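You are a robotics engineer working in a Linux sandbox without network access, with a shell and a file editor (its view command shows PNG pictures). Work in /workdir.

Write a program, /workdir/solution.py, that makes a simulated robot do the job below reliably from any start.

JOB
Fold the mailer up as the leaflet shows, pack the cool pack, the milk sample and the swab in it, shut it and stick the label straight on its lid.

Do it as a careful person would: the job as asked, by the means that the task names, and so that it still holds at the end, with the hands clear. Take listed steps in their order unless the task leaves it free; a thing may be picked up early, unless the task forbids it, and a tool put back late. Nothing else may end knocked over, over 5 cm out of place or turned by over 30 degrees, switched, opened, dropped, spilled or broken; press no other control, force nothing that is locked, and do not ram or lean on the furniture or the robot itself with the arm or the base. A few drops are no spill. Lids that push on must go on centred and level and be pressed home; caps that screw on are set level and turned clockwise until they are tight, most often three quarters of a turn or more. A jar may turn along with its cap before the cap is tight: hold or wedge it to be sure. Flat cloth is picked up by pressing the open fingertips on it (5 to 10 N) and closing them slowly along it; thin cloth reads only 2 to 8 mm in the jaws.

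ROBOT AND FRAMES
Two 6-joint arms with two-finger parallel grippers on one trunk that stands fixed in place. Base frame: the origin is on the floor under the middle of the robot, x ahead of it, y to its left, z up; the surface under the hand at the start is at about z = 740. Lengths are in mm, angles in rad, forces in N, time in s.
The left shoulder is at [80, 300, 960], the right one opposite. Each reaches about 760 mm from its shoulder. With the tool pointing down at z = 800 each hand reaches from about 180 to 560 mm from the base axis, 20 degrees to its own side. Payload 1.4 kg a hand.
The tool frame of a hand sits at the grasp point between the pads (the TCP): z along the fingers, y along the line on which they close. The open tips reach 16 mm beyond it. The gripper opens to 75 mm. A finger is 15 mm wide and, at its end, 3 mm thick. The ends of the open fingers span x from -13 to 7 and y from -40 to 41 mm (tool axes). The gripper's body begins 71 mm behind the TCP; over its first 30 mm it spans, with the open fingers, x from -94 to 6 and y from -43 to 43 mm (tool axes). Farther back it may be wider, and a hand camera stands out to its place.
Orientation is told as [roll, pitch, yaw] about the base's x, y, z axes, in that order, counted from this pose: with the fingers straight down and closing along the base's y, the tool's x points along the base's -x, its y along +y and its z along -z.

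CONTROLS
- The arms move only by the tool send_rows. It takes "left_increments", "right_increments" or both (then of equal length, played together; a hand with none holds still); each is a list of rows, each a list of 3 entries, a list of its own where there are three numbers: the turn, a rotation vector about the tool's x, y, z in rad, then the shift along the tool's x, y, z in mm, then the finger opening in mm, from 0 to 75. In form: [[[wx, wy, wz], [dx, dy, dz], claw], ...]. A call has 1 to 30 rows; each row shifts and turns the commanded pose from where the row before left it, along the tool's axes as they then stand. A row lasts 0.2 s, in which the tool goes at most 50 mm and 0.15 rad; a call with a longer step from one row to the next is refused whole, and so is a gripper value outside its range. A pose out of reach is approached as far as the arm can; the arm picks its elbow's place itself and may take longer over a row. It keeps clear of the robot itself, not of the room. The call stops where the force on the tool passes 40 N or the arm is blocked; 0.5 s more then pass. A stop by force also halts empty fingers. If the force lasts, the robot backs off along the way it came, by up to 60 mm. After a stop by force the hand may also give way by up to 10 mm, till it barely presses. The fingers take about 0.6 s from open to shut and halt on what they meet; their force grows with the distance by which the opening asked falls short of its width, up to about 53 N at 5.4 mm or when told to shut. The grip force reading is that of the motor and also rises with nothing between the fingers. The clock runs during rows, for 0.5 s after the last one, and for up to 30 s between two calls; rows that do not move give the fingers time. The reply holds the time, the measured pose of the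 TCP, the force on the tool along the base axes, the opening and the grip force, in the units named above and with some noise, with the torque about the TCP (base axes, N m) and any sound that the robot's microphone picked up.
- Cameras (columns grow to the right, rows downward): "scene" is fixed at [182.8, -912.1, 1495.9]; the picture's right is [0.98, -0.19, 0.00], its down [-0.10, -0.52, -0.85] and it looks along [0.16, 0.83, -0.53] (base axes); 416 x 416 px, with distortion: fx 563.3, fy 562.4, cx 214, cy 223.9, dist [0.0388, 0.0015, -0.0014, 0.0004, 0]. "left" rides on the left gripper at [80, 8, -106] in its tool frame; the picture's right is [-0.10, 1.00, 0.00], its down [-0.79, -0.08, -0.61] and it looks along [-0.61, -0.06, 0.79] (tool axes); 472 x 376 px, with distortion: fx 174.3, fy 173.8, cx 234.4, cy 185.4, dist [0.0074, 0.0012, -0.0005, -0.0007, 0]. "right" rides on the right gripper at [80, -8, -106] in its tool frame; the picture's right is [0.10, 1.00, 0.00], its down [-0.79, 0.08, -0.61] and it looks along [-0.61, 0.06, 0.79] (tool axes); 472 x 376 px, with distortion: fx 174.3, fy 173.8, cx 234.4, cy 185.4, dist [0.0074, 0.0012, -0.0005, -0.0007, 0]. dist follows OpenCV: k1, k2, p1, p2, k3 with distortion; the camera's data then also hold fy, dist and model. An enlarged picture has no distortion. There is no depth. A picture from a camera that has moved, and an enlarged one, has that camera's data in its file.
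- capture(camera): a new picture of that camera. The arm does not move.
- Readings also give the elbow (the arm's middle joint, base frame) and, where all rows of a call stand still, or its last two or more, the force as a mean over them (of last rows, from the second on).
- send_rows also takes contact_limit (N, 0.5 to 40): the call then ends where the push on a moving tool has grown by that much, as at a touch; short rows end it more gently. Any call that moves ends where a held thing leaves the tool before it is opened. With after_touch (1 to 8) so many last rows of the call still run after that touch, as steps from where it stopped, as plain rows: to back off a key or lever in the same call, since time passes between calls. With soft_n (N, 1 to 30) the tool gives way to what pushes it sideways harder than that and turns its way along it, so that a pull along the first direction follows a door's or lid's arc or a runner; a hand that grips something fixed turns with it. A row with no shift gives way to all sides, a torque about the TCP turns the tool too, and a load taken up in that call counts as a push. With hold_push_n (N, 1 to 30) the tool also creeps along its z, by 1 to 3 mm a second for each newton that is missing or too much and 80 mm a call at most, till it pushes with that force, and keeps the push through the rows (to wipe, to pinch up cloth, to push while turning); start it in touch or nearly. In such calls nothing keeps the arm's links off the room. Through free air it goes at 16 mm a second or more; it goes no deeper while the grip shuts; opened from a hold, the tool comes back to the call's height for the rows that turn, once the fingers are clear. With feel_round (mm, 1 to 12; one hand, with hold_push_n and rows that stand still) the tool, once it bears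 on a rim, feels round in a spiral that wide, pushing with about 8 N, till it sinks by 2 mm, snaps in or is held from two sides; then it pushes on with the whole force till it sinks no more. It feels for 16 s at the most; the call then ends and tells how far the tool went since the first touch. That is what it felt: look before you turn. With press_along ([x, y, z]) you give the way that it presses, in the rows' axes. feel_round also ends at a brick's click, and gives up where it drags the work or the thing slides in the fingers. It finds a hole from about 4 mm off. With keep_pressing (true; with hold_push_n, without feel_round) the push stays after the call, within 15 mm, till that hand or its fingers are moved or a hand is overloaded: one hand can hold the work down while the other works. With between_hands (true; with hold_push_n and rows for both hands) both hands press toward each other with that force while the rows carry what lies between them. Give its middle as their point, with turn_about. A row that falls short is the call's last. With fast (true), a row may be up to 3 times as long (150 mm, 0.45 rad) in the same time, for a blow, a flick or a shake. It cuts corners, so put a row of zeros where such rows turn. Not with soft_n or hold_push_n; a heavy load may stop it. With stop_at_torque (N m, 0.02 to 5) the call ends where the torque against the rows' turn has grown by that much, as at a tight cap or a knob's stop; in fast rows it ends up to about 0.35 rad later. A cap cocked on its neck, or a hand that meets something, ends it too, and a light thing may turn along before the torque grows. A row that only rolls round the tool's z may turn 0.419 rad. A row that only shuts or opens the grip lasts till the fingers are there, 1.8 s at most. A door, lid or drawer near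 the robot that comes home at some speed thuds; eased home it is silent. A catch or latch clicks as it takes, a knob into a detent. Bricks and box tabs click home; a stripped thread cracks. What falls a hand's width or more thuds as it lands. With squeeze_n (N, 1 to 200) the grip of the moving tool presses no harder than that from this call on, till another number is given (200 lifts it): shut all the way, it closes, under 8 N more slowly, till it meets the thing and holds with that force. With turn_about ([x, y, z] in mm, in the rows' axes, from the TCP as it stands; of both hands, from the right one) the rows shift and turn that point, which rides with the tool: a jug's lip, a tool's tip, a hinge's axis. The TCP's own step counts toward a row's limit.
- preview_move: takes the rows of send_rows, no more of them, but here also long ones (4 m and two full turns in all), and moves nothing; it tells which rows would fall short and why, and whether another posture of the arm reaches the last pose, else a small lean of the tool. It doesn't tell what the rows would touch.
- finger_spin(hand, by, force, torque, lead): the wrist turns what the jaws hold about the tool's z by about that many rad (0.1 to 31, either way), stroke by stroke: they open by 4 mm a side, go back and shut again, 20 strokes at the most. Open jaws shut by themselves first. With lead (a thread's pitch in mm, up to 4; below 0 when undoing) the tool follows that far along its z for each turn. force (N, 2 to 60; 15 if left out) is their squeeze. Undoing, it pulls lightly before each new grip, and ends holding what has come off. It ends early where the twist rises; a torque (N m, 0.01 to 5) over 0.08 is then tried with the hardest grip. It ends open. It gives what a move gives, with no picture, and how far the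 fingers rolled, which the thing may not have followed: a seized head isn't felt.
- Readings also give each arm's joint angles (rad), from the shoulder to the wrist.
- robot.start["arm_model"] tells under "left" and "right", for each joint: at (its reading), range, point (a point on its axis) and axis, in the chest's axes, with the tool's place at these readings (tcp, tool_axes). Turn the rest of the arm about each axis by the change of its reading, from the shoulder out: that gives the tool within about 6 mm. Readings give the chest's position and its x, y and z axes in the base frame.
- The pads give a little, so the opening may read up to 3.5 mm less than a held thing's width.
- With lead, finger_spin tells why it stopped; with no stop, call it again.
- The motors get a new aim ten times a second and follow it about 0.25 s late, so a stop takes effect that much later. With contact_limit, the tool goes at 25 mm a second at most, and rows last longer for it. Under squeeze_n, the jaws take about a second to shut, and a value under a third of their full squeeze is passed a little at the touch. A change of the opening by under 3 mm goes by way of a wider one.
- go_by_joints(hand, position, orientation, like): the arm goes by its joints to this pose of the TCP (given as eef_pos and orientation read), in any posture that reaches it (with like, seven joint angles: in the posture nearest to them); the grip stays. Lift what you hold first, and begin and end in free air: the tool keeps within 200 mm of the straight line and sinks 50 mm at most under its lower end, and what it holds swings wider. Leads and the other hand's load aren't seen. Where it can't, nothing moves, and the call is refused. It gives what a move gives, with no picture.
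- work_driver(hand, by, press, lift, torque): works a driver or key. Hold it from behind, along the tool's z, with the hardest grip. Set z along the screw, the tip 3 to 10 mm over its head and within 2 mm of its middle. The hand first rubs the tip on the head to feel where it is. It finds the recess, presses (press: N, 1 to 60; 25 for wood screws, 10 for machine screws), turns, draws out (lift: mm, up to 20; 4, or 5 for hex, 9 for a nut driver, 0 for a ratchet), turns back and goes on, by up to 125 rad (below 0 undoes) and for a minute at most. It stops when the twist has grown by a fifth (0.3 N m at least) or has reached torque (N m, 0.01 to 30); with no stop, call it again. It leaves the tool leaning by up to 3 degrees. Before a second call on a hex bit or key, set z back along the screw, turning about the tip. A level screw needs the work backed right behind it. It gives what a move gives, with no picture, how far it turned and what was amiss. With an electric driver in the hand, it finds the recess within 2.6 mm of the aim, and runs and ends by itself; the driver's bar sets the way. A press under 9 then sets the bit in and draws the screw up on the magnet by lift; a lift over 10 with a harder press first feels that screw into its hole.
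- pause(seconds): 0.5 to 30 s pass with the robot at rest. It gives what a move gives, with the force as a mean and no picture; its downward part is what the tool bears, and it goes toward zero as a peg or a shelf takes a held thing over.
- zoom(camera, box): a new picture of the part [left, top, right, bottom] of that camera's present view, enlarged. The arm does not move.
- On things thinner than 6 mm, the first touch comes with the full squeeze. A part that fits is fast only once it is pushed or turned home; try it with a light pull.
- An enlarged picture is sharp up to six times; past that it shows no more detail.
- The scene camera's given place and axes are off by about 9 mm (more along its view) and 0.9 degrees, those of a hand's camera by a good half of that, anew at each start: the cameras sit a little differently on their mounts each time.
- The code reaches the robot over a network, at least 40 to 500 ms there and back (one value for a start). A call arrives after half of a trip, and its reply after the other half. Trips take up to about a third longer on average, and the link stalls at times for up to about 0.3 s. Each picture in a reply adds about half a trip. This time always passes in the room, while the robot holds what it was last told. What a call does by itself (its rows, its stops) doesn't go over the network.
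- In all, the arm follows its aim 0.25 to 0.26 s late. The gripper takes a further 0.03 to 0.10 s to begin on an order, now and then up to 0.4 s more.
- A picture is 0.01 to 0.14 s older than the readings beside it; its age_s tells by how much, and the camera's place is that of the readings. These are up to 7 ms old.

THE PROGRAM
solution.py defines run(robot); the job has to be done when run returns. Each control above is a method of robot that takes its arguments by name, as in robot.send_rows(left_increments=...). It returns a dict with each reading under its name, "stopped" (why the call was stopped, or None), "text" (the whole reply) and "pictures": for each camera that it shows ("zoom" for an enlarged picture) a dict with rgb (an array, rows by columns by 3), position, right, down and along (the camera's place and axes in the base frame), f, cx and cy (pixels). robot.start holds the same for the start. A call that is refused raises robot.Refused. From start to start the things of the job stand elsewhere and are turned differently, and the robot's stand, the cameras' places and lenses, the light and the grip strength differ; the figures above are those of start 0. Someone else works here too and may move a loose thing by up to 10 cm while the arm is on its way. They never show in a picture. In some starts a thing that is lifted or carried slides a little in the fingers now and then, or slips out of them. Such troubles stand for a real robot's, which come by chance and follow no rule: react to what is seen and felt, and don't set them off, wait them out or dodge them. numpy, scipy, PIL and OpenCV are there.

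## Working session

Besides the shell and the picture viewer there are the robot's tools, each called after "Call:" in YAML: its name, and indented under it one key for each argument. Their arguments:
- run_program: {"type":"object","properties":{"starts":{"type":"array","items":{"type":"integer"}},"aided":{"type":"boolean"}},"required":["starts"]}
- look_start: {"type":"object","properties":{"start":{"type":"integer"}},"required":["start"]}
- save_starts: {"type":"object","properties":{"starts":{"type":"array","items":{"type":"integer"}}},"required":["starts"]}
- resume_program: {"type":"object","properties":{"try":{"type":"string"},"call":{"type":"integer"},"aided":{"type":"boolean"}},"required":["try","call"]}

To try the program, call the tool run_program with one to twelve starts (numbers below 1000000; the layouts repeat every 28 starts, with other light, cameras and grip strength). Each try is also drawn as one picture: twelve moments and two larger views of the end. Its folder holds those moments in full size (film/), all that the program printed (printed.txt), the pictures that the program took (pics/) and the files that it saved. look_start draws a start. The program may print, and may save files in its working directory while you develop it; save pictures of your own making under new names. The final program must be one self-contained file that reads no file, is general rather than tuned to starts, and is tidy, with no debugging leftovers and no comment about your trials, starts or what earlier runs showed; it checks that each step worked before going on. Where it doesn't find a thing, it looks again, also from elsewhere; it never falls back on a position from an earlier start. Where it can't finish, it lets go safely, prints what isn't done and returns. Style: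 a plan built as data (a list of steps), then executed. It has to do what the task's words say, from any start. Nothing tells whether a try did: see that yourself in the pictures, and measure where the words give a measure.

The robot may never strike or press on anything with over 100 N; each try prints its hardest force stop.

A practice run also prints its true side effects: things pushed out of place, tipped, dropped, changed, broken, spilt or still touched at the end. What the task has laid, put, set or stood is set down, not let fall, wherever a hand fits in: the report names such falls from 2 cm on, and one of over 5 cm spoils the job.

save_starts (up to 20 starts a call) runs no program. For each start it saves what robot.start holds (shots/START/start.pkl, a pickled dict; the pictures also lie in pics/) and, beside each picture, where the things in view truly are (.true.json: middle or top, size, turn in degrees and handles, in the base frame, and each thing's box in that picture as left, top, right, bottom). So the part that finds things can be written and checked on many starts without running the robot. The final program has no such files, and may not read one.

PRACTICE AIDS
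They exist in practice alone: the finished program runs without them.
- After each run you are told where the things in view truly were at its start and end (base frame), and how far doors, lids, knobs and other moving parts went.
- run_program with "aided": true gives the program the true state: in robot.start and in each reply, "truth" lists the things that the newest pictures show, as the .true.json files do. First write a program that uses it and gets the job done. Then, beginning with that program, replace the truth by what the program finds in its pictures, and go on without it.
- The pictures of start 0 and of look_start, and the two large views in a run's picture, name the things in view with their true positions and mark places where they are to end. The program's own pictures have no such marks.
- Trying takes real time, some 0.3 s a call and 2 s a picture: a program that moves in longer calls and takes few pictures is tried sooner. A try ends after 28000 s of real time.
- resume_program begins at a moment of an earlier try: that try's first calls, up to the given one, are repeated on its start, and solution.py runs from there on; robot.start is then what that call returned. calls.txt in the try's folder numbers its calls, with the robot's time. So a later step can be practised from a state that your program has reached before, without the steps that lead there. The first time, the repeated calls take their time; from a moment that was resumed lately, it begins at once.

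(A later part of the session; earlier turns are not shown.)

Call:
run_program:
  starts: [0,1,4,6,9,10,12,19,22,25]
  aided: true

```text
start 0: the program ran to its end; ended at 805 s after 553 calls; force stops 2, the hardest at 42 N; side effects: none; picture: runs/072_start0/film.png
truly, at the start (base frame, mm): mailer middle [293.0, 24.0, 741.0], turned -97.0 degrees; cool pack middle [495.0, 252.0, 750.0], turned -66.0 degrees; mailer inside top [297.0, 23.0, 743.0], turned -97.0 degrees; milk sample middle [391.0, 452.0, 757.0], turned 160.0 degrees; swab middle [279.0, 365.0, 748.0], turned -108.0 degrees; label middle [495.0, -201.0, 815.0], turned -89.0 degrees; mailer left inner wall middle [317.0, 211.0, 741.0], turned to 0.0 degrees (shut 90.0, open 0.0); mailer left wall top middle [313.0, 178.0, 741.0], turned to 0.0 degrees (shut 90.0, open 0.0); mailer right outer wall middle [278.0, -97.0, 741.0], turned to -0.0 degrees (shut 90.0, open 0.0); mailer front wall middle [205.0, 35.0, 741.0], turned to -0.0 degrees (shut 90.0, open 0.0); mailer right front ear middle [192.0, -78.0, 741.0], turned to -0.0 degrees (shut 90.0, open 0.0); mailer back wall middle [382.0, 13.0, 741.0], turned to -0.0 degrees (shut 90.0, open 0.0); mailer right wall top middle [274.0, -131.0, 741.0], turned to 0.0 degrees (shut 90.0, open 0.0); mailer left outer wall middle [309.0, 144.0, 741.0], turned to -0.0 degrees (shut 90.0, open 0.0); mailer right back ear middle [367.0, -100.0, 741.0], turned to 0.0 degrees (shut 90.0, open 0.0); mailer left front ear middle [220.0, 147.0, 741.0], turned to -0.0 degrees (shut 90.0, open 0.0)
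truly, at the end (base frame, mm): mailer middle [385.0, 102.0, 742.0], turned -83.0 degrees; cool pack middle [539.0, 299.0, 750.0], turned 0.0 degrees; mailer inside top [389.0, 102.0, 743.0], turned -83.0 degrees; milk sample middle [391.0, 452.0, 757.0], turned 160.0 degrees; swab middle [518.0, 382.0, 748.0], turned -179.0 degrees; label middle [495.0, -201.0, 815.0], turned -89.0 degrees; mailer left inner wall middle [361.0, 288.0, 751.0], turned to 8.4 degrees (shut 90.0, open 0.0); mailer left front ear middle [338.0, 186.0, 773.0], turned to 85.7 degrees (shut 90.0, open 0.0); mailer left wall top middle [365.0, 256.0, 743.0], turned to 6.2 degrees (shut 90.0, open 0.0); mailer left back ear middle [440.0, 204.0, 779.0], turned to 73.7 degrees (shut 90.0, open 0.0); mailer left outer wall middle [370.0, 222.0, 742.0], turned to 0.6 degrees (shut 90.0, open 0.0); mailer left lid wing middle [526.0, 223.0, 812.0], turned to 0.0 degrees (shut 90.0, open 0.0); mailer front wall middle [323.0, 94.0, 772.0], turned to 83.6 degrees (shut 90.0, open 0.0); black lead middle [338.0, -480.0, 743.0]; black plug middle [457.0, -446.0, 746.0], turned -90.0 degrees; label feeder middle [533.0, -200.0, 777.0], turned -89.0 degrees
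truly, parts that move: mailer left inner wall turns from 90 (shut) to 0 (open) degrees: 0 at the start, 0 to 25.4 on the way, 8.4 at the end; mailer left wall top turns from 90 (shut) to 0 (open) degrees: 0 at the start, 0 to 22.1 on the way, 6.2 at the end; mailer right outer wall turns from 90 (shut) to 0 (open) degrees: -0 at the start, -0 to 90.5 on the way, 51.9 at the end; mailer front wall turns from 90 (shut) to 0 (open) degrees: -0 at the start, -0 to 151.6 on the way, 83.6 at the end; mailer right front ear turns from 90 (shut) to 0 (open) degrees: -0 at the start, -47 to 149.6 on the way, 88.1 at the end; mailer back wall turns from 90 (shut) to 0 (open) degrees: -0 at the start, -0 to 91.4 on the way, 32.8 at the end; mailer right wall top turns from 90 (shut) to 0 (open) degrees: 0 at the start, 0 to 66.7 on the way, 36.3 at the end; mailer left outer wall turns from 90 (shut) to 0 (open) degrees: -0 at the start, -0 to 5.9 on the way, 0.6 at the end

start 1: the program ran to its end; ended at 1160 s after 685 calls; force stops 0; side effects: none; picture: runs/072_start1/film.png
truly, at the start (base frame, mm): mailer middle [327.0, -90.0, 741.0], turned -94.0 degrees; cool pack middle [417.0, 232.0, 750.0], turned -113.0 degrees; mailer inside top [331.0, -90.0, 743.0], turned -94.0 degrees; milk sample middle [509.0, 301.0, 757.0], turned -104.0 degrees; swab middle [538.0, 145.0, 748.0], turned 26.0 degrees; label middle [498.0, -356.0, 815.0], turned -96.0 degrees; mailer front wall middle [238.0, -83.0, 741.0], turned to 0.0 degrees (shut 90.0, open 0.0); mailer right front ear middle [230.0, -196.0, 741.0], turned to -0.0 degrees (shut 90.0, open 0.0); mailer left front ear middle [248.0, 30.0, 741.0], turned to -0.0 degrees (shut 90.0,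 open 0.0); mailer right outer wall middle [318.0, -211.0, 741.0], turned to -0.0 degrees (shut 90.0, open 0.0); mailer left outer wall middle [336.0, 31.0, 741.0], turned to -0.0 degrees (shut 90.0, open 0.0); mailer back wall middle [416.0, -97.0, 741.0], turned to -0.0 degrees (shut 90.0, open 0.0); mailer right wall top middle [315.0, -245.0, 741.0], turned to 0.0 degrees (shut 90.0, open 0.0); mailer left wall top middle [339.0, 65.0, 741.0], turned to 0.0 degrees (shut 90.0, open 0.0); mailer right back ear middle [406.0, -210.0, 741.0], turned to 0.0 degrees (shut 90.0, open 0.0); mailer left back ear middle [423.0, 17.0, 741.0], turned to 0.0 degrees (shut 90.0, open 0.0)
truly, at the end (base frame, mm): mailer middle [369.0, 56.0, 741.0], turned -102.0 degrees; cool pack middle [403.0, 402.0, 750.0], turned -180.0 degrees; mailer inside top [373.0, 56.0, 743.0], turned -102.0 degrees; milk sample middle [568.0, 397.0, 757.0], turned 16.0 degrees; swab middle [558.0, 322.0, 748.0], turned -2.0 degrees; label middle [498.0, -356.0, 815.0], turned -96.0 degrees; mailer left inner wall middle [408.0, 240.0, 751.0], turned to 13.2 degrees (shut 90.0, open 0.0); mailer left front ear middle [350.0, 151.0, 775.0], turned to 87.3 degrees (shut 90.0, open 0.0); mailer left wall top middle [401.0, 208.0, 742.0], turned to 3.3 degrees (shut 90.0, open 0.0); mailer left outer wall middle [394.0, 175.0, 742.0], turned to 0.2 degrees (shut 90.0, open 0.0); mailer left back ear middle [449.0, 136.0, 780.0], turned to 74.6 degrees (shut 90.0, open 0.0); mailer right inner wall middle [340.0, -84.0, 786.0], turned to 71.2 degrees (shut 90.0, open 0.0); label feeder middle [536.0, -359.0, 777.0], turned -96.0 degrees; mailer right wall top middle [338.0, -94.0, 756.0], turned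 to 30.8 degrees (shut 90.0, open 0.0); mailer left lid wing middle [531.0, 127.0, 825.0], turned to 0.0 degrees (shut 90.0, open 0.0); mailer right lid wing middle [489.0, -73.0, 825.0], turned to -1.2 degrees (shut 90.0, open 0.0)
truly, parts that move: mailer front wall turns from 90 (shut) to 0 (open) degrees: 0 at the start, 0 to 152.1 on the way, 79.6 at the end; mailer right front ear turns from 90 (shut) to 0 (open) degrees: -0 at the start, -48.5 to 150.8 on the way, 57.2 at the end; mailer left front ear turns from 90 (shut) to 0 (open) degrees: -0 at the start, -48.5 to 149.4 on the way, 87.3 at the end; mailer right outer wall turns from 90 (shut) to 0 (open) degrees: -0 at the start, -0.7 to 90.4 on the way, 11.6 at the end; mailer left outer wall turns from 90 (shut) to 0 (open) degrees: -0 at the start, -0 to 1.4 on the way, 0.2 at the end; mailer back wall turns from 90 (shut) to 0 (open) degrees: -0 at the start, -0 to 91.1 on the way, 44.6 at the end; mailer right wall top turns from 90 (shut) to 0 (open) degrees: 0 at the start, -1.6 to 60.2 on the way, 30.8 at the end; mailer left wall top turns from 90 (shut) to 0 (open) degrees: 0 at the start, 0 to 17.6 on the way, 3.3 at the end

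start 4: the program ran to its end; ended at 402 s after 274 calls; force stops 0; side effects: none; picture: runs/072_start4/film.png
truly, at the start (base frame, mm): mailer middle [255.0, 9.0, 741.0], turned -81.0 degrees; cool pack middle [357.0, 257.0, 750.0], turned 172.0 degrees; mailer inside top [259.0, 10.0, 743.0], turned -81.0 degrees; milk sample middle [493.0, 211.0, 757.0], turned -135.0 degrees; swab middle [452.0, 363.0, 748.0], turned 145.0 degrees; label middle [485.0, -282.0, 815.0], turned -130.0 degrees; mailer right outer wall middle [273.0, -111.0, 741.0], turned to -0.0 degrees (shut 90.0, open 0.0); mailer right wall top middle [278.0, -144.0, 741.0], turned to 0.0 degrees (shut 90.0, open 0.0); mailer right back ear middle [359.0, -90.0, 741.0], turned to 0.0 degrees (shut 90.0, open 0.0); mailer back wall middle [343.0, 23.0, 741.0], turned to -0.0 degrees (shut 90.0, open 0.0); mailer right front ear middle [185.0, -116.0, 741.0], turned to -0.0 degrees (shut 90.0, open 0.0); mailer front wall middle [167.0, -4.0, 741.0], turned to 0.0 degrees (shut 90.0, open 0.0); mailer right inner wall middle [283.0, -177.0, 741.0], turned to 0.0 degrees (shut 90.0, open 0.0); mailer right lid wing middle [447.0, -65.0, 741.0], turned to 0.0 degrees (shut 90.0, open 0.0); mailer lid middle [430.0, 36.0, 741.0], turned to -0.0 degrees (shut 90.0, open 0.0); mailer left outer wall middle [237.0, 129.0, 741.0], turned to -0.0 degrees (shut 90.0, open 0.0)
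truly, at the end (base frame, mm): mailer middle [254.0, 10.0, 741.0], turned -81.0 degrees; cool pack middle [305.0, 337.0, 750.0], turned -180.0 degrees; mailer inside top [258.0, 10.0, 743.0], turned -81.0 degrees; milk sample middle [569.0, 372.0, 757.0], turned -16.0 degrees; swab middle [452.0, 363.0, 748.0], turned 145.0 degrees; label middle [485.0, -282.0, 815.0], turned -130.0 degrees; label feeder middle [514.0, -306.0, 777.0], turned -130.0 degrees; mailer right inner wall middle [282.0, -177.0, 742.0], turned to -0.0 degrees (shut 90.0, open 0.0); mailer left inner wall middle [226.0, 196.0, 742.0], turned to -0.0 degrees (shut 90.0, open 0.0); mailer left back ear middle [325.0, 135.0, 742.0], turned to 0.0 degrees (shut 90.0, open 0.0); mailer left wall top middle [231.0, 163.0, 742.0], turned to 0.0 degrees (shut 90.0, open 0.0); mailer right wall top middle [277.0, -144.0, 742.0], turned to 0.0 degrees (shut 90.0, open 0.0); mailer left lid wing middle [416.0, 137.0, 742.0], turned to 0.0 degrees (shut 90.0, open 0.0); mailer left outer wall middle [236.0, 130.0, 741.0], turned to -0.0 degrees (shut 90.0, open 0.0); black plug middle [407.0, -496.0, 746.0], turned -90.0 degrees; mailer right outer wall middle [272.0, -111.0, 741.0], turned to -0.0 degrees (shut 90.0, open 0.0)
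truly, parts that move: mailer right outer wall turns from 90 (shut) to 0 (open) degrees: -0 at the start, -0 to -0 on the way, -0 at the end; mailer right wall top turns from 90 (shut) to 0 (open) degrees: 0 at the start, 0 to 0 on the way, 0 at the end; mailer right back ear turns from 90 (shut) to 0 (open) degrees: 0 at the start, 0 to 0 on the way, 0 at the end; mailer back wall turns from 90 (shut) to 0 (open) degrees: -0 at the start, -0 to -0 on the way, 0 at the end; mailer right front ear turns from 90 (shut) to 0 (open) degrees: -0 at the start, -0 to -0 on the way, 0 at the end; mailer front wall turns from 90 (shut) to 0 (open) degrees: 0 at the start, 0 to 0 on the way, 0 at the end; mailer right inner wall turns from 90 (shut) to 0 (open) degrees: 0 at the start, 0 to 0 on the way, -0 at the end; mailer right lid wing turns from 90 (shut) to 0 (open) degrees: 0 at the start, 0 to 0 on the way, 0 at the end

start 6: the program ran to its end; ended at 177 s after 158 calls; force stops 4, the hardest at 61 N; side effects: none; picture: runs/072_start6/film.png
truly, at the start (base frame, mm): mailer middle [362.0, -112.0, 741.0], turned -96.0 degrees; cool pack middle [634.0, 198.0, 750.0], turned -19.0 degrees; mailer inside top [366.0, -112.0, 743.0], turned -96.0 degrees; milk sample middle [412.0, 162.0, 757.0], turned -158.0 degrees; swab middle [519.0, 92.0, 748.0], turned 176.0 degrees; label middle [374.0, -502.0, 815.0], turned -61.0 degrees; mailer left front ear middle [285.0, 10.0, 741.0], turned to -0.0 degrees (shut 90.0, open 0.0); mailer left wall top middle [377.0, 43.0, 741.0], turned to 0.0 degrees (shut 90.0, open 0.0); mailer left outer wall middle [374.0, 9.0, 741.0], turned to -0.0 degrees (shut 90.0, open 0.0); mailer left inner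 wall middle [380.0, 76.0, 741.0], turned to 0.0 degrees (shut 90.0, open 0.0); mailer front wall middle [273.0, -103.0, 741.0], turned to 0.0 degrees (shut 90.0, open 0.0); mailer right front ear middle [263.0, -216.0, 741.0], turned to -0.0 degrees (shut 90.0, open 0.0); mailer right outer wall middle [350.0, -232.0, 741.0], turned to -0.0 degrees (shut 90.0, open 0.0); mailer right wall top middle [347.0, -266.0, 741.0], turned to 0.0 degrees (shut 90.0, open 0.0); mailer right inner wall middle [343.0, -299.0, 741.0], turned to 0.0 degrees (shut 90.0, open 0.0); mailer left back ear middle [461.0, -7.0, 741.0], turned to 0.0 degrees (shut 90.0, open 0.0)
truly, at the end (base frame, mm): mailer middle [362.0, -112.0, 741.0], turned -96.0 degrees; cool pack middle [634.0, 198.0, 750.0], turned -19.0 degrees; mailer inside top [366.0, -112.0, 743.0], turned -96.0 degrees; milk sample middle [412.0, 162.0, 757.0], turned -158.0 degrees; swab middle [519.0, 92.0, 748.0], turned 176.0 degrees; label middle [374.0, -502.0, 815.0], turned -61.0 degrees; mailer right inner wall middle [343.0, -299.0, 741.0], turned to 0.0 degrees (shut 90.0, open 0.0); mailer right wall top middle [347.0, -266.0, 741.0], turned to 0.0 degrees (shut 90.0, open 0.0); mailer right outer wall middle [350.0, -232.0, 741.0], turned to -0.0 degrees (shut 90.0, open 0.0); mailer right front ear middle [263.0, -216.0, 741.0], turned to -0.0 degrees (shut 90.0, open 0.0); mailer right back ear middle [438.0, -233.0, 741.0], turned to 0.0 degrees (shut 90.0, open 0.0); label feeder middle [407.0, -484.0, 777.0], turned -61.0 degrees; mailer front wall middle [273.0, -103.0, 741.0], turned to 0.0 degrees (shut 90.0, open 0.0); mailer right lid wing middle [529.0, -231.0, 741.0], turned to 0.0 degrees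 (shut 90.0, open 0.0); mailer back wall middle [451.0, -120.0, 741.0], turned to -0.0 degrees (shut 90.0, open 0.0); mailer left inner wall middle [380.0, 76.0, 741.0], turned to 0.0 degrees (shut 90.0, open 0.0)
truly, parts that move: mailer left front ear turns from 90 (shut) to 0 (open) degrees: -0 at the start, -0 to -0 on the way, -0 at the end; mailer left wall top turns from 90 (shut) to 0 (open) degrees: 0 at the start, 0 to 0 on the way, 0 at the end; mailer left outer wall turns from 90 (shut) to 0 (open) degrees: -0 at the start, -0 to -0 on the way, -0 at the end; mailer left inner wall turns from 90 (shut) to 0 (open) degrees: 0 at the start, 0 to 0 on the way, 0 at the end; mailer front wall turns from 90 (shut) to 0 (open) degrees: 0 at the start, 0 to 0 on the way, 0 at the end; mailer right front ear turns from 90 (shut) to 0 (open) degrees: -0 at the start, -0 to -0 on the way, -0 at the end; mailer right outer wall turns from 90 (shut) to 0 (open) degrees: -0 at the start, -0 to -0 on the way, -0 at the end; mailer right wall top turns from 90 (shut) to 0 (open) degrees: 0 at the start, 0 to 0 on the way, 0 at the end

start 9: the program ran to its end; ended at 1087 s after 653 calls; force stops 0; side effects: none; picture: runs/072_start9/film.png
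truly, at the start (base frame, mm): mailer middle [465.0, 16.0, 741.0], turned -123.0 degrees; cool pack middle [479.0, 372.0, 750.0], turned -139.0 degrees; mailer inside top [468.0, 14.0, 743.0], turned -123.0 degrees; milk sample middle [368.0, 216.0, 757.0], turned 20.0 degrees; swab middle [675.0, 188.0, 748.0], turned -82.0 degrees; label middle [496.0, -418.0, 815.0], turned -81.0 degrees; mailer right front ear middle [329.0, -32.0, 741.0], turned to -0.0 degrees (shut 90.0, open 0.0); mailer right wall top middle [381.0, -115.0, 741.0], turned to 0.0 degrees (shut 90.0, open 0.0); mailer right inner wall middle [363.0, -143.0, 741.0], turned to 0.0 degrees (shut 90.0, open 0.0); mailer right outer wall middle [399.0, -86.0, 741.0], turned to -0.0 degrees (shut 90.0, open 0.0); mailer left front ear middle [452.0, 159.0, 741.0], turned to -0.0 degrees (shut 90.0, open 0.0); mailer front wall middle [390.0, 64.0, 741.0], turned to 0.0 degrees (shut 90.0, open 0.0); mailer right back ear middle [477.0, -128.0, 741.0], turned to 0.0 degrees (shut 90.0, open 0.0); mailer left outer wall middle [531.0, 118.0, 741.0], turned to -0.0 degrees (shut 90.0, open 0.0); mailer left wall top middle [549.0, 146.0, 741.0], turned to 0.0 degrees (shut 90.0, open 0.0); mailer left inner wall middle [567.0, 174.0, 741.0], turned to 0.0 degrees (shut 90.0, open 0.0)
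truly, at the end (base frame, mm): mailer middle [385.0, 29.0, 741.0], turned -91.0 degrees; cool pack middle [479.0, 372.0, 750.0], turned -139.0 degrees; mailer inside top [389.0, 29.0, 743.0], turned -91.0 degrees; milk sample middle [358.0, 326.0, 757.0], turned 21.0 degrees; swab middle [545.0, 289.0, 748.0], turned 8.0 degrees; label middle [496.0, -418.0, 815.0], turned -81.0 degrees; mailer left inner wall middle [387.0, 172.0, 786.0], turned to 73.2 degrees (shut 90.0, open 0.0); mailer left lid wing middle [458.0, 130.0, 860.0], turned to 0.0 degrees (shut 90.0, open 0.0); mailer left wall top middle [387.0, 182.0, 756.0], turned to 28.4 degrees (shut 90.0, open 0.0); mailer right lid wing middle [455.0, -74.0, 860.0], turned to 0.0 degrees (shut 90.0, open 0.0); mailer left front ear middle [353.0, 119.0, 772.0], turned to 83.7 degrees (shut 90.0, open 0.0); mailer left outer wall middle [387.0, 150.0, 748.0], turned to 11.9 degrees (shut 90.0, open 0.0); mailer left back ear middle [422.0, 117.0, 773.0], turned to 87.8 degrees (shut 90.0, open 0.0); mailer right wall top middle [384.0, -59.0, 803.0], turned to 89.4 degrees (shut 90.0, open 0.0); label feeder middle [534.0, -411.0, 777.0], turned -81.0 degrees; mailer right outer wall middle [384.0, -62.0, 772.0], turned to 89.5 degrees (shut 90.0, open 0.0)
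truly, parts that move: mailer right front ear turns from 90 (shut) to 0 (open) degrees: -0 at the start, -30.2 to 153.8 on the way, 89.5 at the end; mailer right wall top turns from 90 (shut) to 0 (open) degrees: 0 at the start, 0 to 90.9 on the way, 89.4 at the end; mailer right inner wall turns from 90 (shut) to 0 (open) degrees: 0 at the start, 0 to 97.6 on the way, 89.9 at the end; mailer right outer wall turns from 90 (shut) to 0 (open) degrees: -0 at the start, -0 to 90.4 on the way, 89.5 at the end; mailer left front ear turns from 90 (shut) to 0 (open) degrees: -0 at the start, -30.2 to 148.2 on the way, 83.7 at the end; mailer front wall turns from 90 (shut) to 0 (open) degrees: 0 at the start, 0 to 147.6 on the way, 88.1 at the end; mailer right back ear turns from 90 (shut) to 0 (open) degrees: 0 at the start, 0 to 152.2 on the way, 89.5 at the end; mailer left outer wall turns from 90 (shut) to 0 (open) degrees: -0 at the start, -0 to 90.5 on the way, 11.9 at the end

start 10: the program ran to its end; ended at 1313 s after 648 calls; force stops 0; side effects: none; picture: runs/072_start10/film.png
truly, at the start (base frame, mm): mailer middle [320.0, -18.0, 741.0], turned -105.0 degrees; cool pack middle [420.0, 240.0, 750.0], turned 73.0 degrees; mailer inside top [324.0, -19.0, 743.0], turned -105.0 degrees; milk sample middle [519.0, 135.0, 757.0], turned -55.0 degrees; swab middle [599.0, 239.0, 748.0], turned -113.0 degrees; label middle [535.0, -385.0, 815.0], turned -75.0 degrees; mailer right outer wall middle [289.0, -135.0, 741.0], turned to -0.0 degrees (shut 90.0, open 0.0); mailer right wall top middle [280.0, -168.0, 741.0], turned to 0.0 degrees (shut 90.0, open 0.0); mailer right back ear middle [376.0, -150.0, 741.0], turned to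 0.0 degrees (shut 90.0, open 0.0); mailer right inner wall middle [271.0, -200.0, 741.0], turned to 0.0 degrees (shut 90.0, open 0.0); mailer right front ear middle [206.0, -105.0, 741.0], turned to -0.0 degrees (shut 90.0, open 0.0); mailer back wall middle [407.0, -41.0, 741.0], turned to -0.0 degrees (shut 90.0, open 0.0); mailer front wall middle [234.0, 5.0, 741.0], turned to 0.0 degrees (shut 90.0, open 0.0); mailer right lid wing middle [466.0, -163.0, 741.0], turned to 0.0 degrees (shut 90.0, open 0.0); mailer left front ear middle [264.0, 115.0, 741.0], turned to -0.0 degrees (shut 90.0, open 0.0); mailer lid middle [492.0, -64.0, 741.0], turned to -0.0 degrees (shut 90.0, open 0.0)
truly, at the end (base frame, mm): mailer middle [347.0, 32.0, 741.0], turned -107.0 degrees; cool pack middle [402.0, 340.0, 750.0], turned 0.0 degrees; mailer inside top [351.0, 30.0, 743.0], turned -107.0 degrees; milk sample middle [521.0, 257.0, 757.0], turned -54.0 degrees; swab middle [599.0, 239.0, 748.0], turned -113.0 degrees; label middle [535.0, -385.0, 815.0], turned -75.0 degrees; mailer left inner wall middle [400.0, 211.0, 752.0], turned to 13.8 degrees (shut 90.0, open 0.0); mailer left wall top middle [391.0, 181.0, 742.0], turned to 4.0 degrees (shut 90.0, open 0.0); mailer left front ear middle [340.0, 126.0, 771.0], turned to 87.5 degrees (shut 90.0, open 0.0); mailer right inner wall middle [307.0, -104.0, 786.0], turned to 74.8 degrees (shut 90.0, open 0.0); mailer right lid wing middle [456.0, -107.0, 825.0], turned to -1.1 degrees (shut 90.0, open 0.0); mailer left outer wall middle [381.0, 148.0, 742.0], turned to 0.2 degrees (shut 90.0, open 0.0); mailer right wall top middle [303.0, -115.0, 757.0], turned to 30.7 degrees (shut 90.0, open 0.0); mailer left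 back ear middle [433.0, 104.0, 780.0], turned to 76.4 degrees (shut 90.0, open 0.0); mailer right back ear middle [381.0, -71.0, 781.0], turned to 87.5 degrees (shut 90.0, open 0.0); mailer right outer wall middle [312.0, -84.0, 748.0], turned to 12.4 degrees (shut 90.0, open 0.0)
truly, parts that move: mailer right outer wall turns from 90 (shut) to 0 (open) degrees: -0 at the start, -0 to 90.5 on the way, 12.4 at the end; mailer right wall top turns from 90 (shut) to 0 (open) degrees: 0 at the start, -1.7 to 59.4 on the way, 30.7 at the end; mailer right back ear turns from 90 (shut) to 0 (open) degrees: 0 at the start, 0 to 151.7 on the way, 87.5 at the end; mailer right inner wall turns from 90 (shut) to 0 (open) degrees: 0 at the start, 0 to 133.5 on the way, 74.8 at the end; mailer right front ear turns from 90 (shut) to 0 (open) degrees: -0 at the start, -42.2 to 153.4 on the way, 86.8 at the end; mailer back wall turns from 90 (shut) to 0 (open) degrees: -0 at the start, -0 to 91.2 on the way, 44.3 at the end; mailer front wall turns from 90 (shut) to 0 (open) degrees: 0 at the start, 0 to 150.4 on the way, 89.2 at the end; mailer right lid wing turns from 90 (shut) to 0 (open) degrees: 0 at the start, -1.9 to 0.1 on the way, -1.1 at the end

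start 12: the program ran to its end; ended at 408 s after 245 calls; force stops 0; side effects: none; picture: runs/072_start12/film.png
truly, at the start (base frame, mm): mailer middle [355.0, 21.0, 741.0], turned -73.0 degrees; cool pack middle [363.0, 416.0, 750.0], turned -104.0 degrees; mailer inside top [359.0, 22.0, 743.0], turned -73.0 degrees; milk sample middle [533.0, 256.0, 757.0], turned 48.0 degrees; swab middle [436.0, 261.0, 748.0], turned 73.0 degrees; label middle [440.0, -296.0, 815.0], turned -96.0 degrees; black lead middle [338.0, -480.0, 743.0]; mailer left inner wall middle [299.0, 201.0, 741.0], turned to 0.0 degrees (shut 90.0, open 0.0); mailer left wall top middle [309.0, 170.0, 741.0], turned to 0.0 degrees (shut 90.0, open 0.0); mailer left outer wall middle [319.0, 137.0, 741.0], turned to -0.0 degrees (shut 90.0, open 0.0); mailer left back ear middle [405.0, 156.0, 741.0], turned to 0.0 degrees (shut 90.0, open 0.0); black plug middle [457.0, -446.0, 746.0], turned -90.0 degrees; mailer left front ear middle [237.0, 104.0, 741.0], turned to -0.0 degrees (shut 90.0, open 0.0); label feeder middle [478.0, -300.0, 777.0], turned -96.0 degrees; red lead middle [338.0, -590.0, 743.0]; black plug middle [457.0, -514.0, 746.0], turned -90.0 degrees
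truly, at the end (base frame, mm): mailer middle [355.0, 21.0, 741.0], turned -73.0 degrees; cool pack middle [363.0, 416.0, 750.0], turned -104.0 degrees; mailer inside top [359.0, 22.0, 743.0], turned -73.0 degrees; milk sample middle [533.0, 256.0, 757.0], turned 48.0 degrees; swab middle [436.0, 261.0, 748.0], turned 73.0 degrees; label middle [440.0, -296.0, 815.0], turned -96.0 degrees; label feeder middle [478.0, -300.0, 777.0], turned -96.0 degrees; mailer left inner wall middle [299.0, 201.0, 741.0], turned to 0.0 degrees (shut 90.0, open 0.0); mailer left wall top middle [309.0, 170.0, 741.0], turned to 0.0 degrees (shut 90.0, open 0.0); mailer left back ear middle [405.0, 156.0, 741.0], turned to 0.0 degrees (shut 90.0, open 0.0); mailer left outer wall middle [319.0, 137.0, 741.0], turned to -0.0 degrees (shut 90.0, open 0.0); mailer right inner wall middle [410.0, -159.0, 741.0], turned to 0.0 degrees (shut 90.0, open 0.0); black lead middle [338.0, -480.0, 743.0]; mailer right wall top middle [401.0, -127.0, 741.0], turned to 0.0 degrees (shut 90.0, open 0.0); mailer right front ear middle [304.0, -114.0, 741.0], turned to -0.0 degrees (shut 90.0, open 0.0); black plug middle [457.0, -446.0, 746.0], turned -90.0 degrees
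truly, parts that move: mailer left inner wall turns from 90 (shut) to 0 (open) degrees: 0 at the start, 0 to 0 on the way, 0 at the end; mailer left wall top turns from 90 (shut) to 0 (open) degrees: 0 at the start, 0 to 0 on the way, 0 at the end; mailer left outer wall turns from 90 (shut) to 0 (open) degrees: -0 at the start, -0 to -0 on the way, -0 at the end; mailer left back ear turns from 90 (shut) to 0 (open) degrees: 0 at the start, 0 to 0 on the way, 0 at the end; mailer left front ear turns from 90 (shut) to 0 (open) degrees: -0 at the start, -0 to -0 on the way, -0 at the end; mailer right inner wall turns from 90 (shut) to 0 (open) degrees: 0 at the start, 0 to 0 on the way, 0 at the end; mailer right wall top turns from 90 (shut) to 0 (open) degrees: 0 at the start, 0 to 0 on the way, 0 at the end; mailer right front ear turns from 90 (shut) to 0 (open) degrees: -0 at the start, -0 to -0 on the way, -0 at the end

start 19: the program ran to its end; ended at 1263 s after 710 calls; force stops 0; side effects: none; picture: runs/072_start19/film.png
truly, at the start (base frame, mm): mailer middle [331.0, -69.0, 741.0], turned -103.0 degrees; cool pack middle [279.0, 256.0, 750.0], turned 86.0 degrees; mailer inside top [335.0, -70.0, 743.0], turned -103.0 degrees; milk sample middle [407.0, 241.0, 757.0], turned -34.0 degrees; swab middle [545.0, 206.0, 748.0], turned 131.0 degrees; label middle [422.0, -390.0, 815.0], turned -106.0 degrees; mailer front wall middle [244.0, -49.0, 741.0], turned to 0.0 degrees (shut 90.0, open 0.0); mailer right outer wall middle [304.0, -188.0, 741.0], turned to -0.0 degrees (shut 90.0, open 0.0); mailer back wall middle [419.0, -89.0, 741.0], turned to -0.0 degrees (shut 90.0, open 0.0); mailer right front ear middle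 [220.0, -160.0, 741.0], turned to -0.0 degrees (shut 90.0, open 0.0); mailer right wall top middle [297.0, -221.0, 741.0], turned to 0.0 degrees (shut 90.0, open 0.0); mailer right back ear middle [392.0, -200.0, 741.0], turned to 0.0 degrees (shut 90.0, open 0.0); mailer left inner wall middle [373.0, 115.0, 741.0], turned to 0.0 degrees (shut 90.0, open 0.0); mailer left front ear middle [271.0, 61.0, 741.0], turned to -0.0 degrees (shut 90.0, open 0.0); mailer left outer wall middle [358.0, 49.0, 741.0], turned to -0.0 degrees (shut 90.0, open 0.0); mailer left wall top middle [366.0, 82.0, 741.0], turned to 0.0 degrees (shut 90.0, open 0.0)
truly, at the end (base frame, mm): mailer middle [362.0, -6.0, 741.0], turned -91.0 degrees; cool pack middle [366.0, -41.0, 753.0], turned 1.0 degrees; mailer inside top [366.0, -6.0, 743.0], turned -91.0 degrees; milk sample middle [368.0, 29.0, 760.0], turned -155.0 degrees; swab middle [357.0, -22.0, 771.0], turned 132.0 degrees; label middle [362.0, -19.0, 801.0], turned -91.0 degrees; label feeder middle [458.0, -400.0, 777.0], turned -106.0 degrees; mailer right wall top middle [360.0, -94.0, 803.0], turned to 87.8 degrees (shut 90.0, open 0.0); mailer left wall top middle [364.0, 82.0, 803.0], turned to 84.4 degrees (shut 90.0, open 0.0); mailer right outer wall middle [360.0, -97.0, 772.0], turned to 89.5 degrees (shut 90.0, open 0.0); mailer right front ear middle [326.0, -93.0, 772.0], turned to 89.5 degrees (shut 90.0, open 0.0); mailer right inner wall middle [360.0, -90.0, 773.0], turned to 91.6 degrees (shut 90.0, open 0.0); mailer left front ear middle [329.0, 82.0, 772.0], turned to 89.5 degrees (shut 90.0, open 0.0); mailer right lid wing middle [368.0, -85.0, 777.0], turned to 92.1 degrees (shut 90.0, open 0.0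); mailer left outer wall middle [364.0, 85.0, 772.0], turned to 89.5 degrees (shut 90.0, open 0.0); mailer right back ear middle [396.0, -94.0, 773.0], turned to 89.5 degrees (shut 90.0, open 0.0)
truly, parts that move: mailer front wall turns from 90 (shut) to 0 (open) degrees: 0 at the start, 0 to 151.6 on the way, 86.6 at the end; mailer right outer wall turns from 90 (shut) to 0 (open) degrees: -0 at the start, -0 to 90.4 on the way, 89.5 at the end; mailer back wall turns from 90 (shut) to 0 (open) degrees: -0 at the start, -0 to 90.9 on the way, 83.9 at the end; mailer right front ear turns from 90 (shut) to 0 (open) degrees: -0 at the start, -46.9 to 152.3 on the way, 89.5 at the end; mailer right wall top turns from 90 (shut) to 0 (open) degrees: 0 at the start, 0 to 93.4 on the way, 87.8 at the end; mailer right back ear turns from 90 (shut) to 0 (open) degrees: 0 at the start, 0 to 150.6 on the way, 89.5 at the end; mailer left inner wall turns from 90 (shut) to 0 (open) degrees: 0 at the start, 0 to 120.2 on the way, 94.9 at the end; mailer left front ear turns from 90 (shut) to 0 (open) degrees: -0 at the start, -46.9 to 147.3 on the way, 89.5 at the end

start 22: the program ran to its end; ended at 1043 s after 601 calls; force stops 0; side effects: none; picture: runs/072_start22/film.png
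truly, at the start (base frame, mm): mailer middle [349.0, -43.0, 741.0], turned -87.0 degrees; cool pack middle [464.0, 271.0, 750.0], turned -148.0 degrees; mailer inside top [353.0, -42.0, 743.0], turned -87.0 degrees; milk sample middle [408.0, 379.0, 757.0], turned -151.0 degrees; swab middle [607.0, 174.0, 748.0], turned -168.0 degrees; label middle [401.0, -408.0, 815.0], turned -126.0 degrees; mailer left inner wall middle [339.0, 146.0, 741.0], turned to 0.0 degrees (shut 90.0, open 0.0); mailer front wall middle [260.0, -47.0, 741.0], turned to -0.0 degrees (shut 90.0, open 0.0); mailer left wall top middle [341.0, 113.0, 741.0], turned to 0.0 degrees (shut 90.0, open 0.0); mailer right front ear middle [267.0, -161.0, 741.0], turned to -0.0 degrees (shut 90.0, open 0.0); mailer left outer wall middle [343.0, 79.0, 741.0], turned to -0.0 degrees (shut 90.0, open 0.0); mailer left front ear middle [255.0, 66.0, 741.0], turned to -0.0 degrees (shut 90.0, open 0.0); mailer left back ear middle [431.0, 76.0, 741.0], turned to 0.0 degrees (shut 90.0, open 0.0); mailer right outer wall middle [355.0, -164.0, 741.0], turned to -0.0 degrees (shut 90.0, open 0.0); mailer right wall top middle [357.0, -198.0, 741.0], turned to 0.0 degrees (shut 90.0, open 0.0); mailer back wall middle [439.0, -38.0, 741.0], turned to -0.0 degrees (shut 90.0, open 0.0)
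truly, at the end (base frame, mm): mailer middle [377.0, 86.0, 741.0], turned -101.0 degrees; cool pack middle [558.0, 261.0, 750.0], turned 180.0 degrees; mailer inside top [381.0, 85.0, 743.0], turned -101.0 degrees; milk sample middle [408.0, 379.0, 757.0], turned -151.0 degrees; swab middle [531.0, 343.0, 748.0], turned 180.0 degrees; label middle [401.0, -408.0, 815.0], turned -126.0 degrees; mailer left front ear middle [356.0, 182.0, 775.0], turned to 85.3 degrees (shut 90.0, open 0.0); mailer left inner wall middle [413.0, 270.0, 752.0], turned to 8.2 degrees (shut 90.0, open 0.0); mailer left wall top middle [407.0, 239.0, 742.0], turned to 8.9 degrees (shut 90.0, open 0.0); mailer left outer wall middle [400.0, 205.0, 742.0], turned to 0.2 degrees (shut 90.0, open 0.0); label feeder middle [432.0, -430.0, 777.0], turned -126.0 degrees; mailer left back ear middle [455.0, 165.0, 780.0], turned to 77.9 degrees (shut 90.0, open 0.0); mailer front wall middle [313.0, 99.0, 771.0], turned to 78.6 degrees (shut 90.0, open 0.0); mailer left lid wing middle [537.0, 159.0, 826.0], turned to 0.0 degrees (shut 90.0, open 0.0); mailer right inner wall middle [348.0, -59.0, 786.0], turned to 59.7 degrees (shut 90.0, open 0.0); mailer right wall top middle [347.0, -64.0, 754.0], turned to 35.7 degrees (shut 90.0, open 0.0)
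truly, parts that move: mailer left inner wall turns from 90 (shut) to 0 (open) degrees: 0 at the start, 0 to 24.5 on the way, 8.2 at the end; mailer front wall turns from 90 (shut) to 0 (open) degrees: -0 at the start, -0 to 147.2 on the way, 78.6 at the end; mailer left wall top turns from 90 (shut) to 0 (open) degrees: 0 at the start, 0 to 26.8 on the way, 8.9 at the end; mailer right front ear turns from 90 (shut) to 0 (open) degrees: -0 at the start, -28.6 to 154.7 on the way, 56.5 at the end; mailer left outer wall turns from 90 (shut) to 0 (open) degrees: -0 at the start, -0 to 2.3 on the way, 0.2 at the end; mailer left front ear turns from 90 (shut) to 0 (open) degrees: -0 at the start, -28.6 to 148.4 on the way, 85.3 at the end; mailer left back ear turns from 90 (shut) to 0 (open) degrees: 0 at the start, 0 to 150.6 on the way, 77.9 at the end; mailer right outer wall turns from 90 (shut) to 0 (open) degrees: -0 at the start, -2.3 to 90.4 on the way, 9.8 at the end

start 25: the program ran to its end; ended at 1770 s after 957 calls; force stops 1, the hardest at 47 N; side effects: ms box flap is still touched; picture: runs/072_start25/film.png
truly, at the start (base frame, mm): mailer middle [430.0, 83.0, 741.0], turned -113.0 degrees; cool pack middle [614.0, 325.0, 750.0], turned 0.0 degrees; mailer inside top [434.0, 81.0, 743.0], turned -113.0 degrees; milk sample middle [425.0, 420.0, 757.0], turned -167.0 degrees; swab middle [504.0, 513.0, 748.0], turned 65.0 degrees; label middle [509.0, -223.0, 815.0], turned -116.0 degrees; black lead middle [388.0, -430.0, 743.0]; mailer left front ear middle [393.0, 222.0, 741.0], turned to -0.0 degrees (shut 90.0, open 0.0); red lead middle [388.0, -540.0, 743.0]; black plug middle [507.0, -396.0, 746.0],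 turned -90.0 degrees; mailer left inner wall middle [503.0, 257.0, 741.0], turned to 0.0 degrees (shut 90.0, open 0.0); mailer left wall top middle [490.0, 226.0, 741.0], turned to 0.0 degrees (shut 90.0, open 0.0); mailer left outer wall middle [477.0, 195.0, 741.0], turned to -0.0 degrees (shut 90.0, open 0.0); black plug middle [507.0, -464.0, 746.0], turned -90.0 degrees; mailer front wall middle [348.0, 117.0, 741.0], turned to 0.0 degrees (shut 90.0, open 0.0); red plug middle [507.0, -506.0, 746.0], turned -90.0 degrees
truly, at the end (base frame, mm): mailer middle [379.0, 184.0, 780.0], turned 1.0 degrees; cool pack middle [407.0, 239.0, 800.0], turned -94.0 degrees; mailer inside top [379.0, 188.0, 778.0], turned 1.0 degrees; milk sample middle [318.0, 224.0, 779.0], turned 106.0 degrees; swab middle [402.0, 255.0, 791.0], turned 2.0 degrees; label middle [509.0, -223.0, 815.0], turned -116.0 degrees; mailer tuck flap middle [385.0, 306.0, 930.0], turned to 19.1 degrees (shut 90.0, open 0.0); mailer left lid wing middle [303.0, 265.0, 862.0], turned to 91.5 degrees (shut 90.0, open 0.0); mailer lid middle [381.0, 288.0, 849.0], turned to 17.6 degrees (shut 90.0, open 0.0); mailer left wall top middle [293.0, 217.0, 835.0], turned to 86.8 degrees (shut 90.0, open 0.0); mailer right lid wing middle [460.0, 268.0, 853.0], turned to 92.7 degrees (shut 90.0, open 0.0); mailer left inner wall middle [296.0, 201.0, 810.0], turned to 92.5 degrees (shut 90.0, open 0.0); mailer left outer wall middle [289.0, 200.0, 810.0], turned to 89.5 degrees (shut 90.0, open 0.0); mailer left front ear middle [294.0, 172.0, 828.0], turned to 89.5 degrees (shut 90.0, open 0.0); mailer left back ear middle [291.0, 228.0, 790.0], turned to 89.5 degrees (shut 90.0, open 0.0); mailer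 front wall middle [382.0, 152.0, 838.0], turned to 87.7 degrees (shut 90.0, open 0.0)
truly, parts that move: mailer left front ear turns from 90 (shut) to 0 (open) degrees: -0 at the start, -28.2 to 145.9 on the way, 89.5 at the end; mailer left inner wall turns from 90 (shut) to 0 (open) degrees: 0 at the start, -0.3 to 99.9 on the way, 92.5 at the end; mailer left wall top turns from 90 (shut) to 0 (open) degrees: 0 at the start, -0.4 to 87.9 on the way, 86.8 at the end; mailer left outer wall turns from 90 (shut) to 0 (open) degrees: -0 at the start, -0 to 91 on the way, 89.5 at the end; mailer front wall turns from 90 (shut) to 0 (open) degrees: 0 at the start, 0 to 147.1 on the way, 87.7 at the end; mailer right inner wall turns from 90 (shut) to 0 (open) degrees: 0 at the start, 0 to 95.9 on the way, 93 at the end; mailer right front ear turns from 90 (shut) to 0 (open) degrees: -0 at the start, -28.2 to 151.1 on the way, 89.5 at the end; mailer back wall turns from 90 (shut) to 0 (open) degrees: -0 at the start, -0 to 90.4 on the way, 88.2 at the end
```

```bash
cd /workdir; python tmp/tr.py 072; cat tmp/ready.txt
```

```text
== 072_start0 19:12 last#13@449 slides5: #0 5 left camera has seen too little of blank @ calibrate_arms<calibrate_arms ; #11 392 left inner still lies on table @ check_raised<lift_side ; #13 492 look (0.2,0.8,-0.2) drift4 ro=52 rt=36 ri=64 | err back+45 rt-10 ri+9 FIX ; #13 492 right outer stands at only 52 degrees @ check<close_side ; #13 517 (stopped in row 6 (right hand): force on tool passed its limit at 40 N (readings are from after stop) @<t+ ; #13 543 there is no way to grip cool pack @ grasp_for<approach<carry<carry<clear_away<make_ready ; GAVE UP ; END cpu48 
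== 072_start1 19:17 last#13@512 slides5: #2 235 front still lies on table @ check_raised<lift_front ; #12 488 right inner still lies on table @ check_raised<lift_side ; #13 555 right outer stands at only 51 degrees @ check<close_side ; #13 578 left hand missed card @ pinch<swing_back<raise_back<close_side ; #13 593 look UNSURE (23.3,-10.5,14.1) drift26 back=46 | err back+42 lbe-15 FIX ; #13 622 look (0.6,-0,-0.1) drift16 ro=19 rt=31 ri=72 | err rfe+18 rbe+10 rt+22 ri-20 FIX ; #13 622 right outer stands at only 19 degrees @ check<close_side ; #13 675 look (0.2,0.4,0.2) drift4 ro=12 rt=31 ri=71 | err back+44 rfe+15 rt+15 ri-14 FIX ; #13 675 right outer stands at only 12 degrees @ check<close_side ; GAVE UP ; END cpu73 
== 072_start4 19:04 last#2@186 slides4: #2 220 left hand can't reach [228. 115. 742.] @ command<slide<slide<make_ready+++ ; GAVE UP ; END cpu36 
== 072_start6 19:00 last#1@123 slides0: #1 128 (stopped in row 8 (left hand): force on tool passed its limit at 61 N (readings are from after stop) @<tr+++ ; GAVE UP ; END cpu14 
== 072_start9 19:18 last#14@502 slides3: #2 220 (out of reach) @<lift_off<prise<lift_front ; #3 248 look (1.1,0.3,0.3) drift1 front=87 lfe=-14 rfe=-14 | err front+33 lfe-10 rfe-9 FIX ; #11 383 left inner still lies on table @ check_raised<lift_side ; #12 425 right inner still lies on table @ check_raised<lift_side ; #14 535 left outer stands at only 49 degrees @ check<close_side+ ; #14 608 look (-1.1,1.9,-0) drift2 lo=12 lt=29 li=74 | err lbe-9 lt+9 li-10 FIX ; #14 608 left outer stands at only 12 degrees @ check<close_side+ ; GAVE UP ; END cpu57 
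== 072_start10 19:19 last#13@476 slides1: #11 386 left inner still lies on table @ check_raised<lift_side ; #12 428 right inner still lies on table @ check_raised<lift_side+ ; #13 521 right outer stands at only 51 degrees @ check<close_side ; #13 535 look UNSURE (17.4,-9.8,13.7) drift20 back=50 | err back+38 lid+5 lbe-14 FIX ; #13 560 look (1,-0.3,-0.1) drift3 ro=12 rt=33 ri=77 | err ro-6 rt+20 ri-19 FIX ; #13 560 right outer stands at only 12 degrees @ check<close_side ; #13 599 look (0.6,-0.5,0) drift5 ro=12 rt=31 ri=76 | err front-5 back+41 ro-9 rt+29 ri-29 FIX ; #13 599 right outer stands at only 12 degrees @ check<close_side ; #13 638 look (0.9,-1.4,0.1) drift6 ro=12 rt=31 ri=75 | err front-5 back+44 lid+5 lw+5 ro-9 rt+ ; #13 638 right outer stands at only 12 degrees @ check<close_side ; GAVE UP ; END cpu89 
== 072_start12 19:03 last#2@145 slides0: #2 163 milk sample isn't where it was seen @ approach<carry<carry<clear_away<make_ready+++ ; GAVE UP ; END cpu26 
== 072_start19 19:19 last#22@677 slides1: #11 395 left inner still lies on table @ check_raised<lift_side ; #12 437 right inner still lies on table @ check_raised<lift_side ; END cpu80 floor=0 front=87 back=84 lid=98 tuck=80 lfe=90 lbe=90 lw=94 lo=90 lt=84 li=95 rfe=90 rbe=90 rw=92 ro=90 rt=88 ri=92 cool(4.8,-34.9,2.3) milk(5.2,35.1,-153.7) swab(-4.6,-16.1,133.3) labe(0.3,-13,0.3)
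== 072_start22 19:16 last#13@428 slides1: #3 226 look (0.9,-0.5,0.3) drift1 front=87 lfe=-13 rfe=-13 | err front+43 lfe-14 rfe-10 FIX ; #6 276 front stands at only 83 degrees @ check<right_front ; #11 386 left inner still lies on table @ check_raised<lift_side ; #13 470 right outer stands at only 51 degrees @ check<close_side ; #13 484 look UNSURE (21.4,-12,14.2) drift25 back=46 | err back+42 lid+4 lbe-14 FIX ; #13 513 look UNSURE (13.4,-60.7,0.7) drift62 ro=16 rt=33 ri=56 | err front+13 rfe+23 rbe+12 ro ; #13 513 right outer stands at only 16 degrees @ check<close_side ; #13 552 look (-0.1,-0.7,0.3) drift5 ro=10 rt=34 ri=58 | err back+45 lid+4 rfe+10 rt+11 FIX ; #13 552 right outer stands at only 10 degrees @ check<close_side+ ; GAVE UP ; END cpu46 
== 072_start25 19:30 last#21@687 slides17: #3 207 look (0.9,0.2,0.2) drift1 front=87 lfe=-13 rfe=-13 | err front+43 lfe-13 rfe-15 FIX ; #11 363 left inner still lies on table @ check_raised<lift_side ; #14 493 left outer stands at only 14 degrees @ check<close_side ; #14 511 (stopped in row 8 (left hand): force on tool passed its limit at 47 N (readings are from after stop) @<go ; #21 718 look (-0.4,-0.1,0.5) drift9 lid=1 tuck=70 | err lid+5 tuck+16 lfe-8 lbe-12 rfe-7 FIX ; #21 718 lid stands at only 1 degrees @ check<shut_lid ; #21 740 look (-0.5,0.1,0.4) drift9 lid=1 tuck=71 | err lid+4 tuck+10 FIX ; #21 740 lid stands at only 1 degrees @ check<shut_lid ; #21 795 look UNSURE (-114,-17.1,-75.2) drift115 lid=14 tuck=60 | err back-6 lid+84 tuck+25 rfe ; #21 795 lid stands at only 14 degrees @ check<shut_lid ; #21 801 look UNSURE (-2.4,-5.9,9) drift6 | err FIX ; #21 816 look UNSURE (-25.2,52.6,-87.1) drift58 | err lid-7 tuck+28 FIX ; #21 831 look UNSURE (-24.3,52,-35.3) drift57 | err FIX ; #21 846 look UNSURE (-25.2,54.5,-35.3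) drift60 | err FIX++ ; #21 891 look UNSURE (-27.4,53.5,-36) drift60 | err FIX ; #21 906 look UNSURE (-25.7,54.9,-35.6) drift61 | err FIX ; #21 921 look UNSURE (-25.3,53.9,-35) drift60 | err FIX ; #21 936 look UNSURE (-24.7,55.3,-35.5) drift61 | err FIX+ ; #21 951 mailer won't slide to where it can be worked on @ make_ready ; GAVE UP ; END cpu121
== 0 e 200 (293,23,-7) #2S(370,15,0) #9C cool #9S(370,75,0) #12S(330,15,0) #13M(350,30,0) cpu 55
== 1 e 150 (327,-89,-4) #2C cool #2C milk #2C swab #2S(370,135,20) #7S(320,15,0) #13M(370,15,0) #17C swab cpu 37
== 2 e 100 (289,-56,-49) #2C cool #2C swab #2S(273,81,-13) #2S(340,135,5) #13C milk #13S(320,120,5) #13M(350,30,-5) #17C swab #22S(380,0,20)
    FAIL #22 NoRoute: the right hand can't reach [ 191. -497.  844.] @ command < <genexpr> < route < travel < travel < stick_label < <module> cpu 77
== 3 e 250 (378,-65,7)
    FAIL #2 Trouble: there is no way to grip the cool pack @ grasp_for < approach < carry < carry < clear_away < make_ready < <module> cpu 1
== 4 e 150 (254,9,8) #2C cool #2C milk #2C swab #2S(370,135,20) #7S(320,15,0) #13M(370,30,0) #15C cool cpu 50
== 5 e 150 (282,-74,-14) #2C cool #2C milk #2C swab #2S(370,135,20) #7S(320,15,0) #13M(370,15,0) #17C swab cpu 42
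== 6 e 250 (361,-111,-5) #2C cool #2C milk #2C swab #2S(390,15,0) #22S(380,0,20) #22M(380,0,20) cpu 35
== 7 e 200 (391,-42,7) #2S(370,15,0) #15C cool #22S(380,0,20) #22M(380,0,20) cpu 38
== 8 e 250 (426,-50,16) #13S(370,15,0) cpu 48
== 9 e 300 (464,15,-32) #2C milk #2C swab #2S(440,15,0) #13S(380,15,0) cpu 49
== 10 e 200 (320,-18,-14) #2C cool #2C milk #2S(370,15,0) cpu 38
== 11 e 200 (355,-66,-23) #2C cool #2C swab #2S(370,15,0) cpu 36
== 12 e 200 (355,21,17) #2C milk #2C swab #12S(370,45,0) cpu 41
== 13 e 150 (344,-38,-37) #2C cool #2C milk #2C swab #2S(321,77,0) #2S(370,135,20) #7S(320,15,0) #13M(370,15,0) #17C swab #22S(380,0,20) #22M(380,0,20) cpu 48
== 14 e 250 (424,53,36) #4C cool #4S(370,15,0) cpu 41
== 15 e 250 (333,-85,0) #2C cool #2C milk #2C swab #2S(390,15,0) cpu 39
== 16 e 300 (431,68,-34) #2C cool #2S(440,15,0) #13S(380,15,0) cpu 51
== 17 e 200 (337,-146,-9) #2C cool #2C swab #2S(370,15,0) cpu 44
== 18 e 200 (497,70,-167) #2C milk #2C swab #2S(471,59,154) #2S(446,48,115) #2S(420,37,77) #2S(395,26,38) #4S(370,15,0) #12S(360,15,0) cpu 51
== 19 e 200 (331,-69,-13) #2C cool #2C milk #2C swab #2S(370,15,0) cpu 37
== 20 e 200 (322,-101,0) #2C cool #2C milk #2C swab #2S(370,15,0) cpu 44
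== 21 e 200 (354,-102,-1) #13S(370,15,0) #22S(380,0,20) #22M(380,0,20) cpu 35
== 22 e 250 (349,-42,3) #2C cool #2C swab #2S(390,15,0) cpu 43
== 23 e 250 (414,66,-28) #2C milk #2S(390,15,0) #9S(370,30,0) cpu 46
== 24 e 150 (286,-107,-16) #2C cool #2C milk #2C swab #2S(370,135,20) #7S(320,15,0) #13M(370,15,0) #17C swab cpu 43
== 25 e 250 (430,83,-22) #2C cool #2S(390,15,0) #9S(370,45,0) #12S(340,0,0) #13M(350,15,0) cpu 71
== 26 e 150 (396,40,-63) #2C cool #2C milk #2C swab #2S(336,48,-30) #2S(318,106,3) #2S(370,135,20) #7S(320,15,0) #13M(370,15,0) #17C swab cpu 51
== 27 e 150 (273,-5,-22) #2C cool #2C milk #2C swab #2S(370,135,20) #7S(320,15,0) #13M(370,15,0) #17C swab #22S(380,0,20) #22M(380,0,20) cpu 43
```

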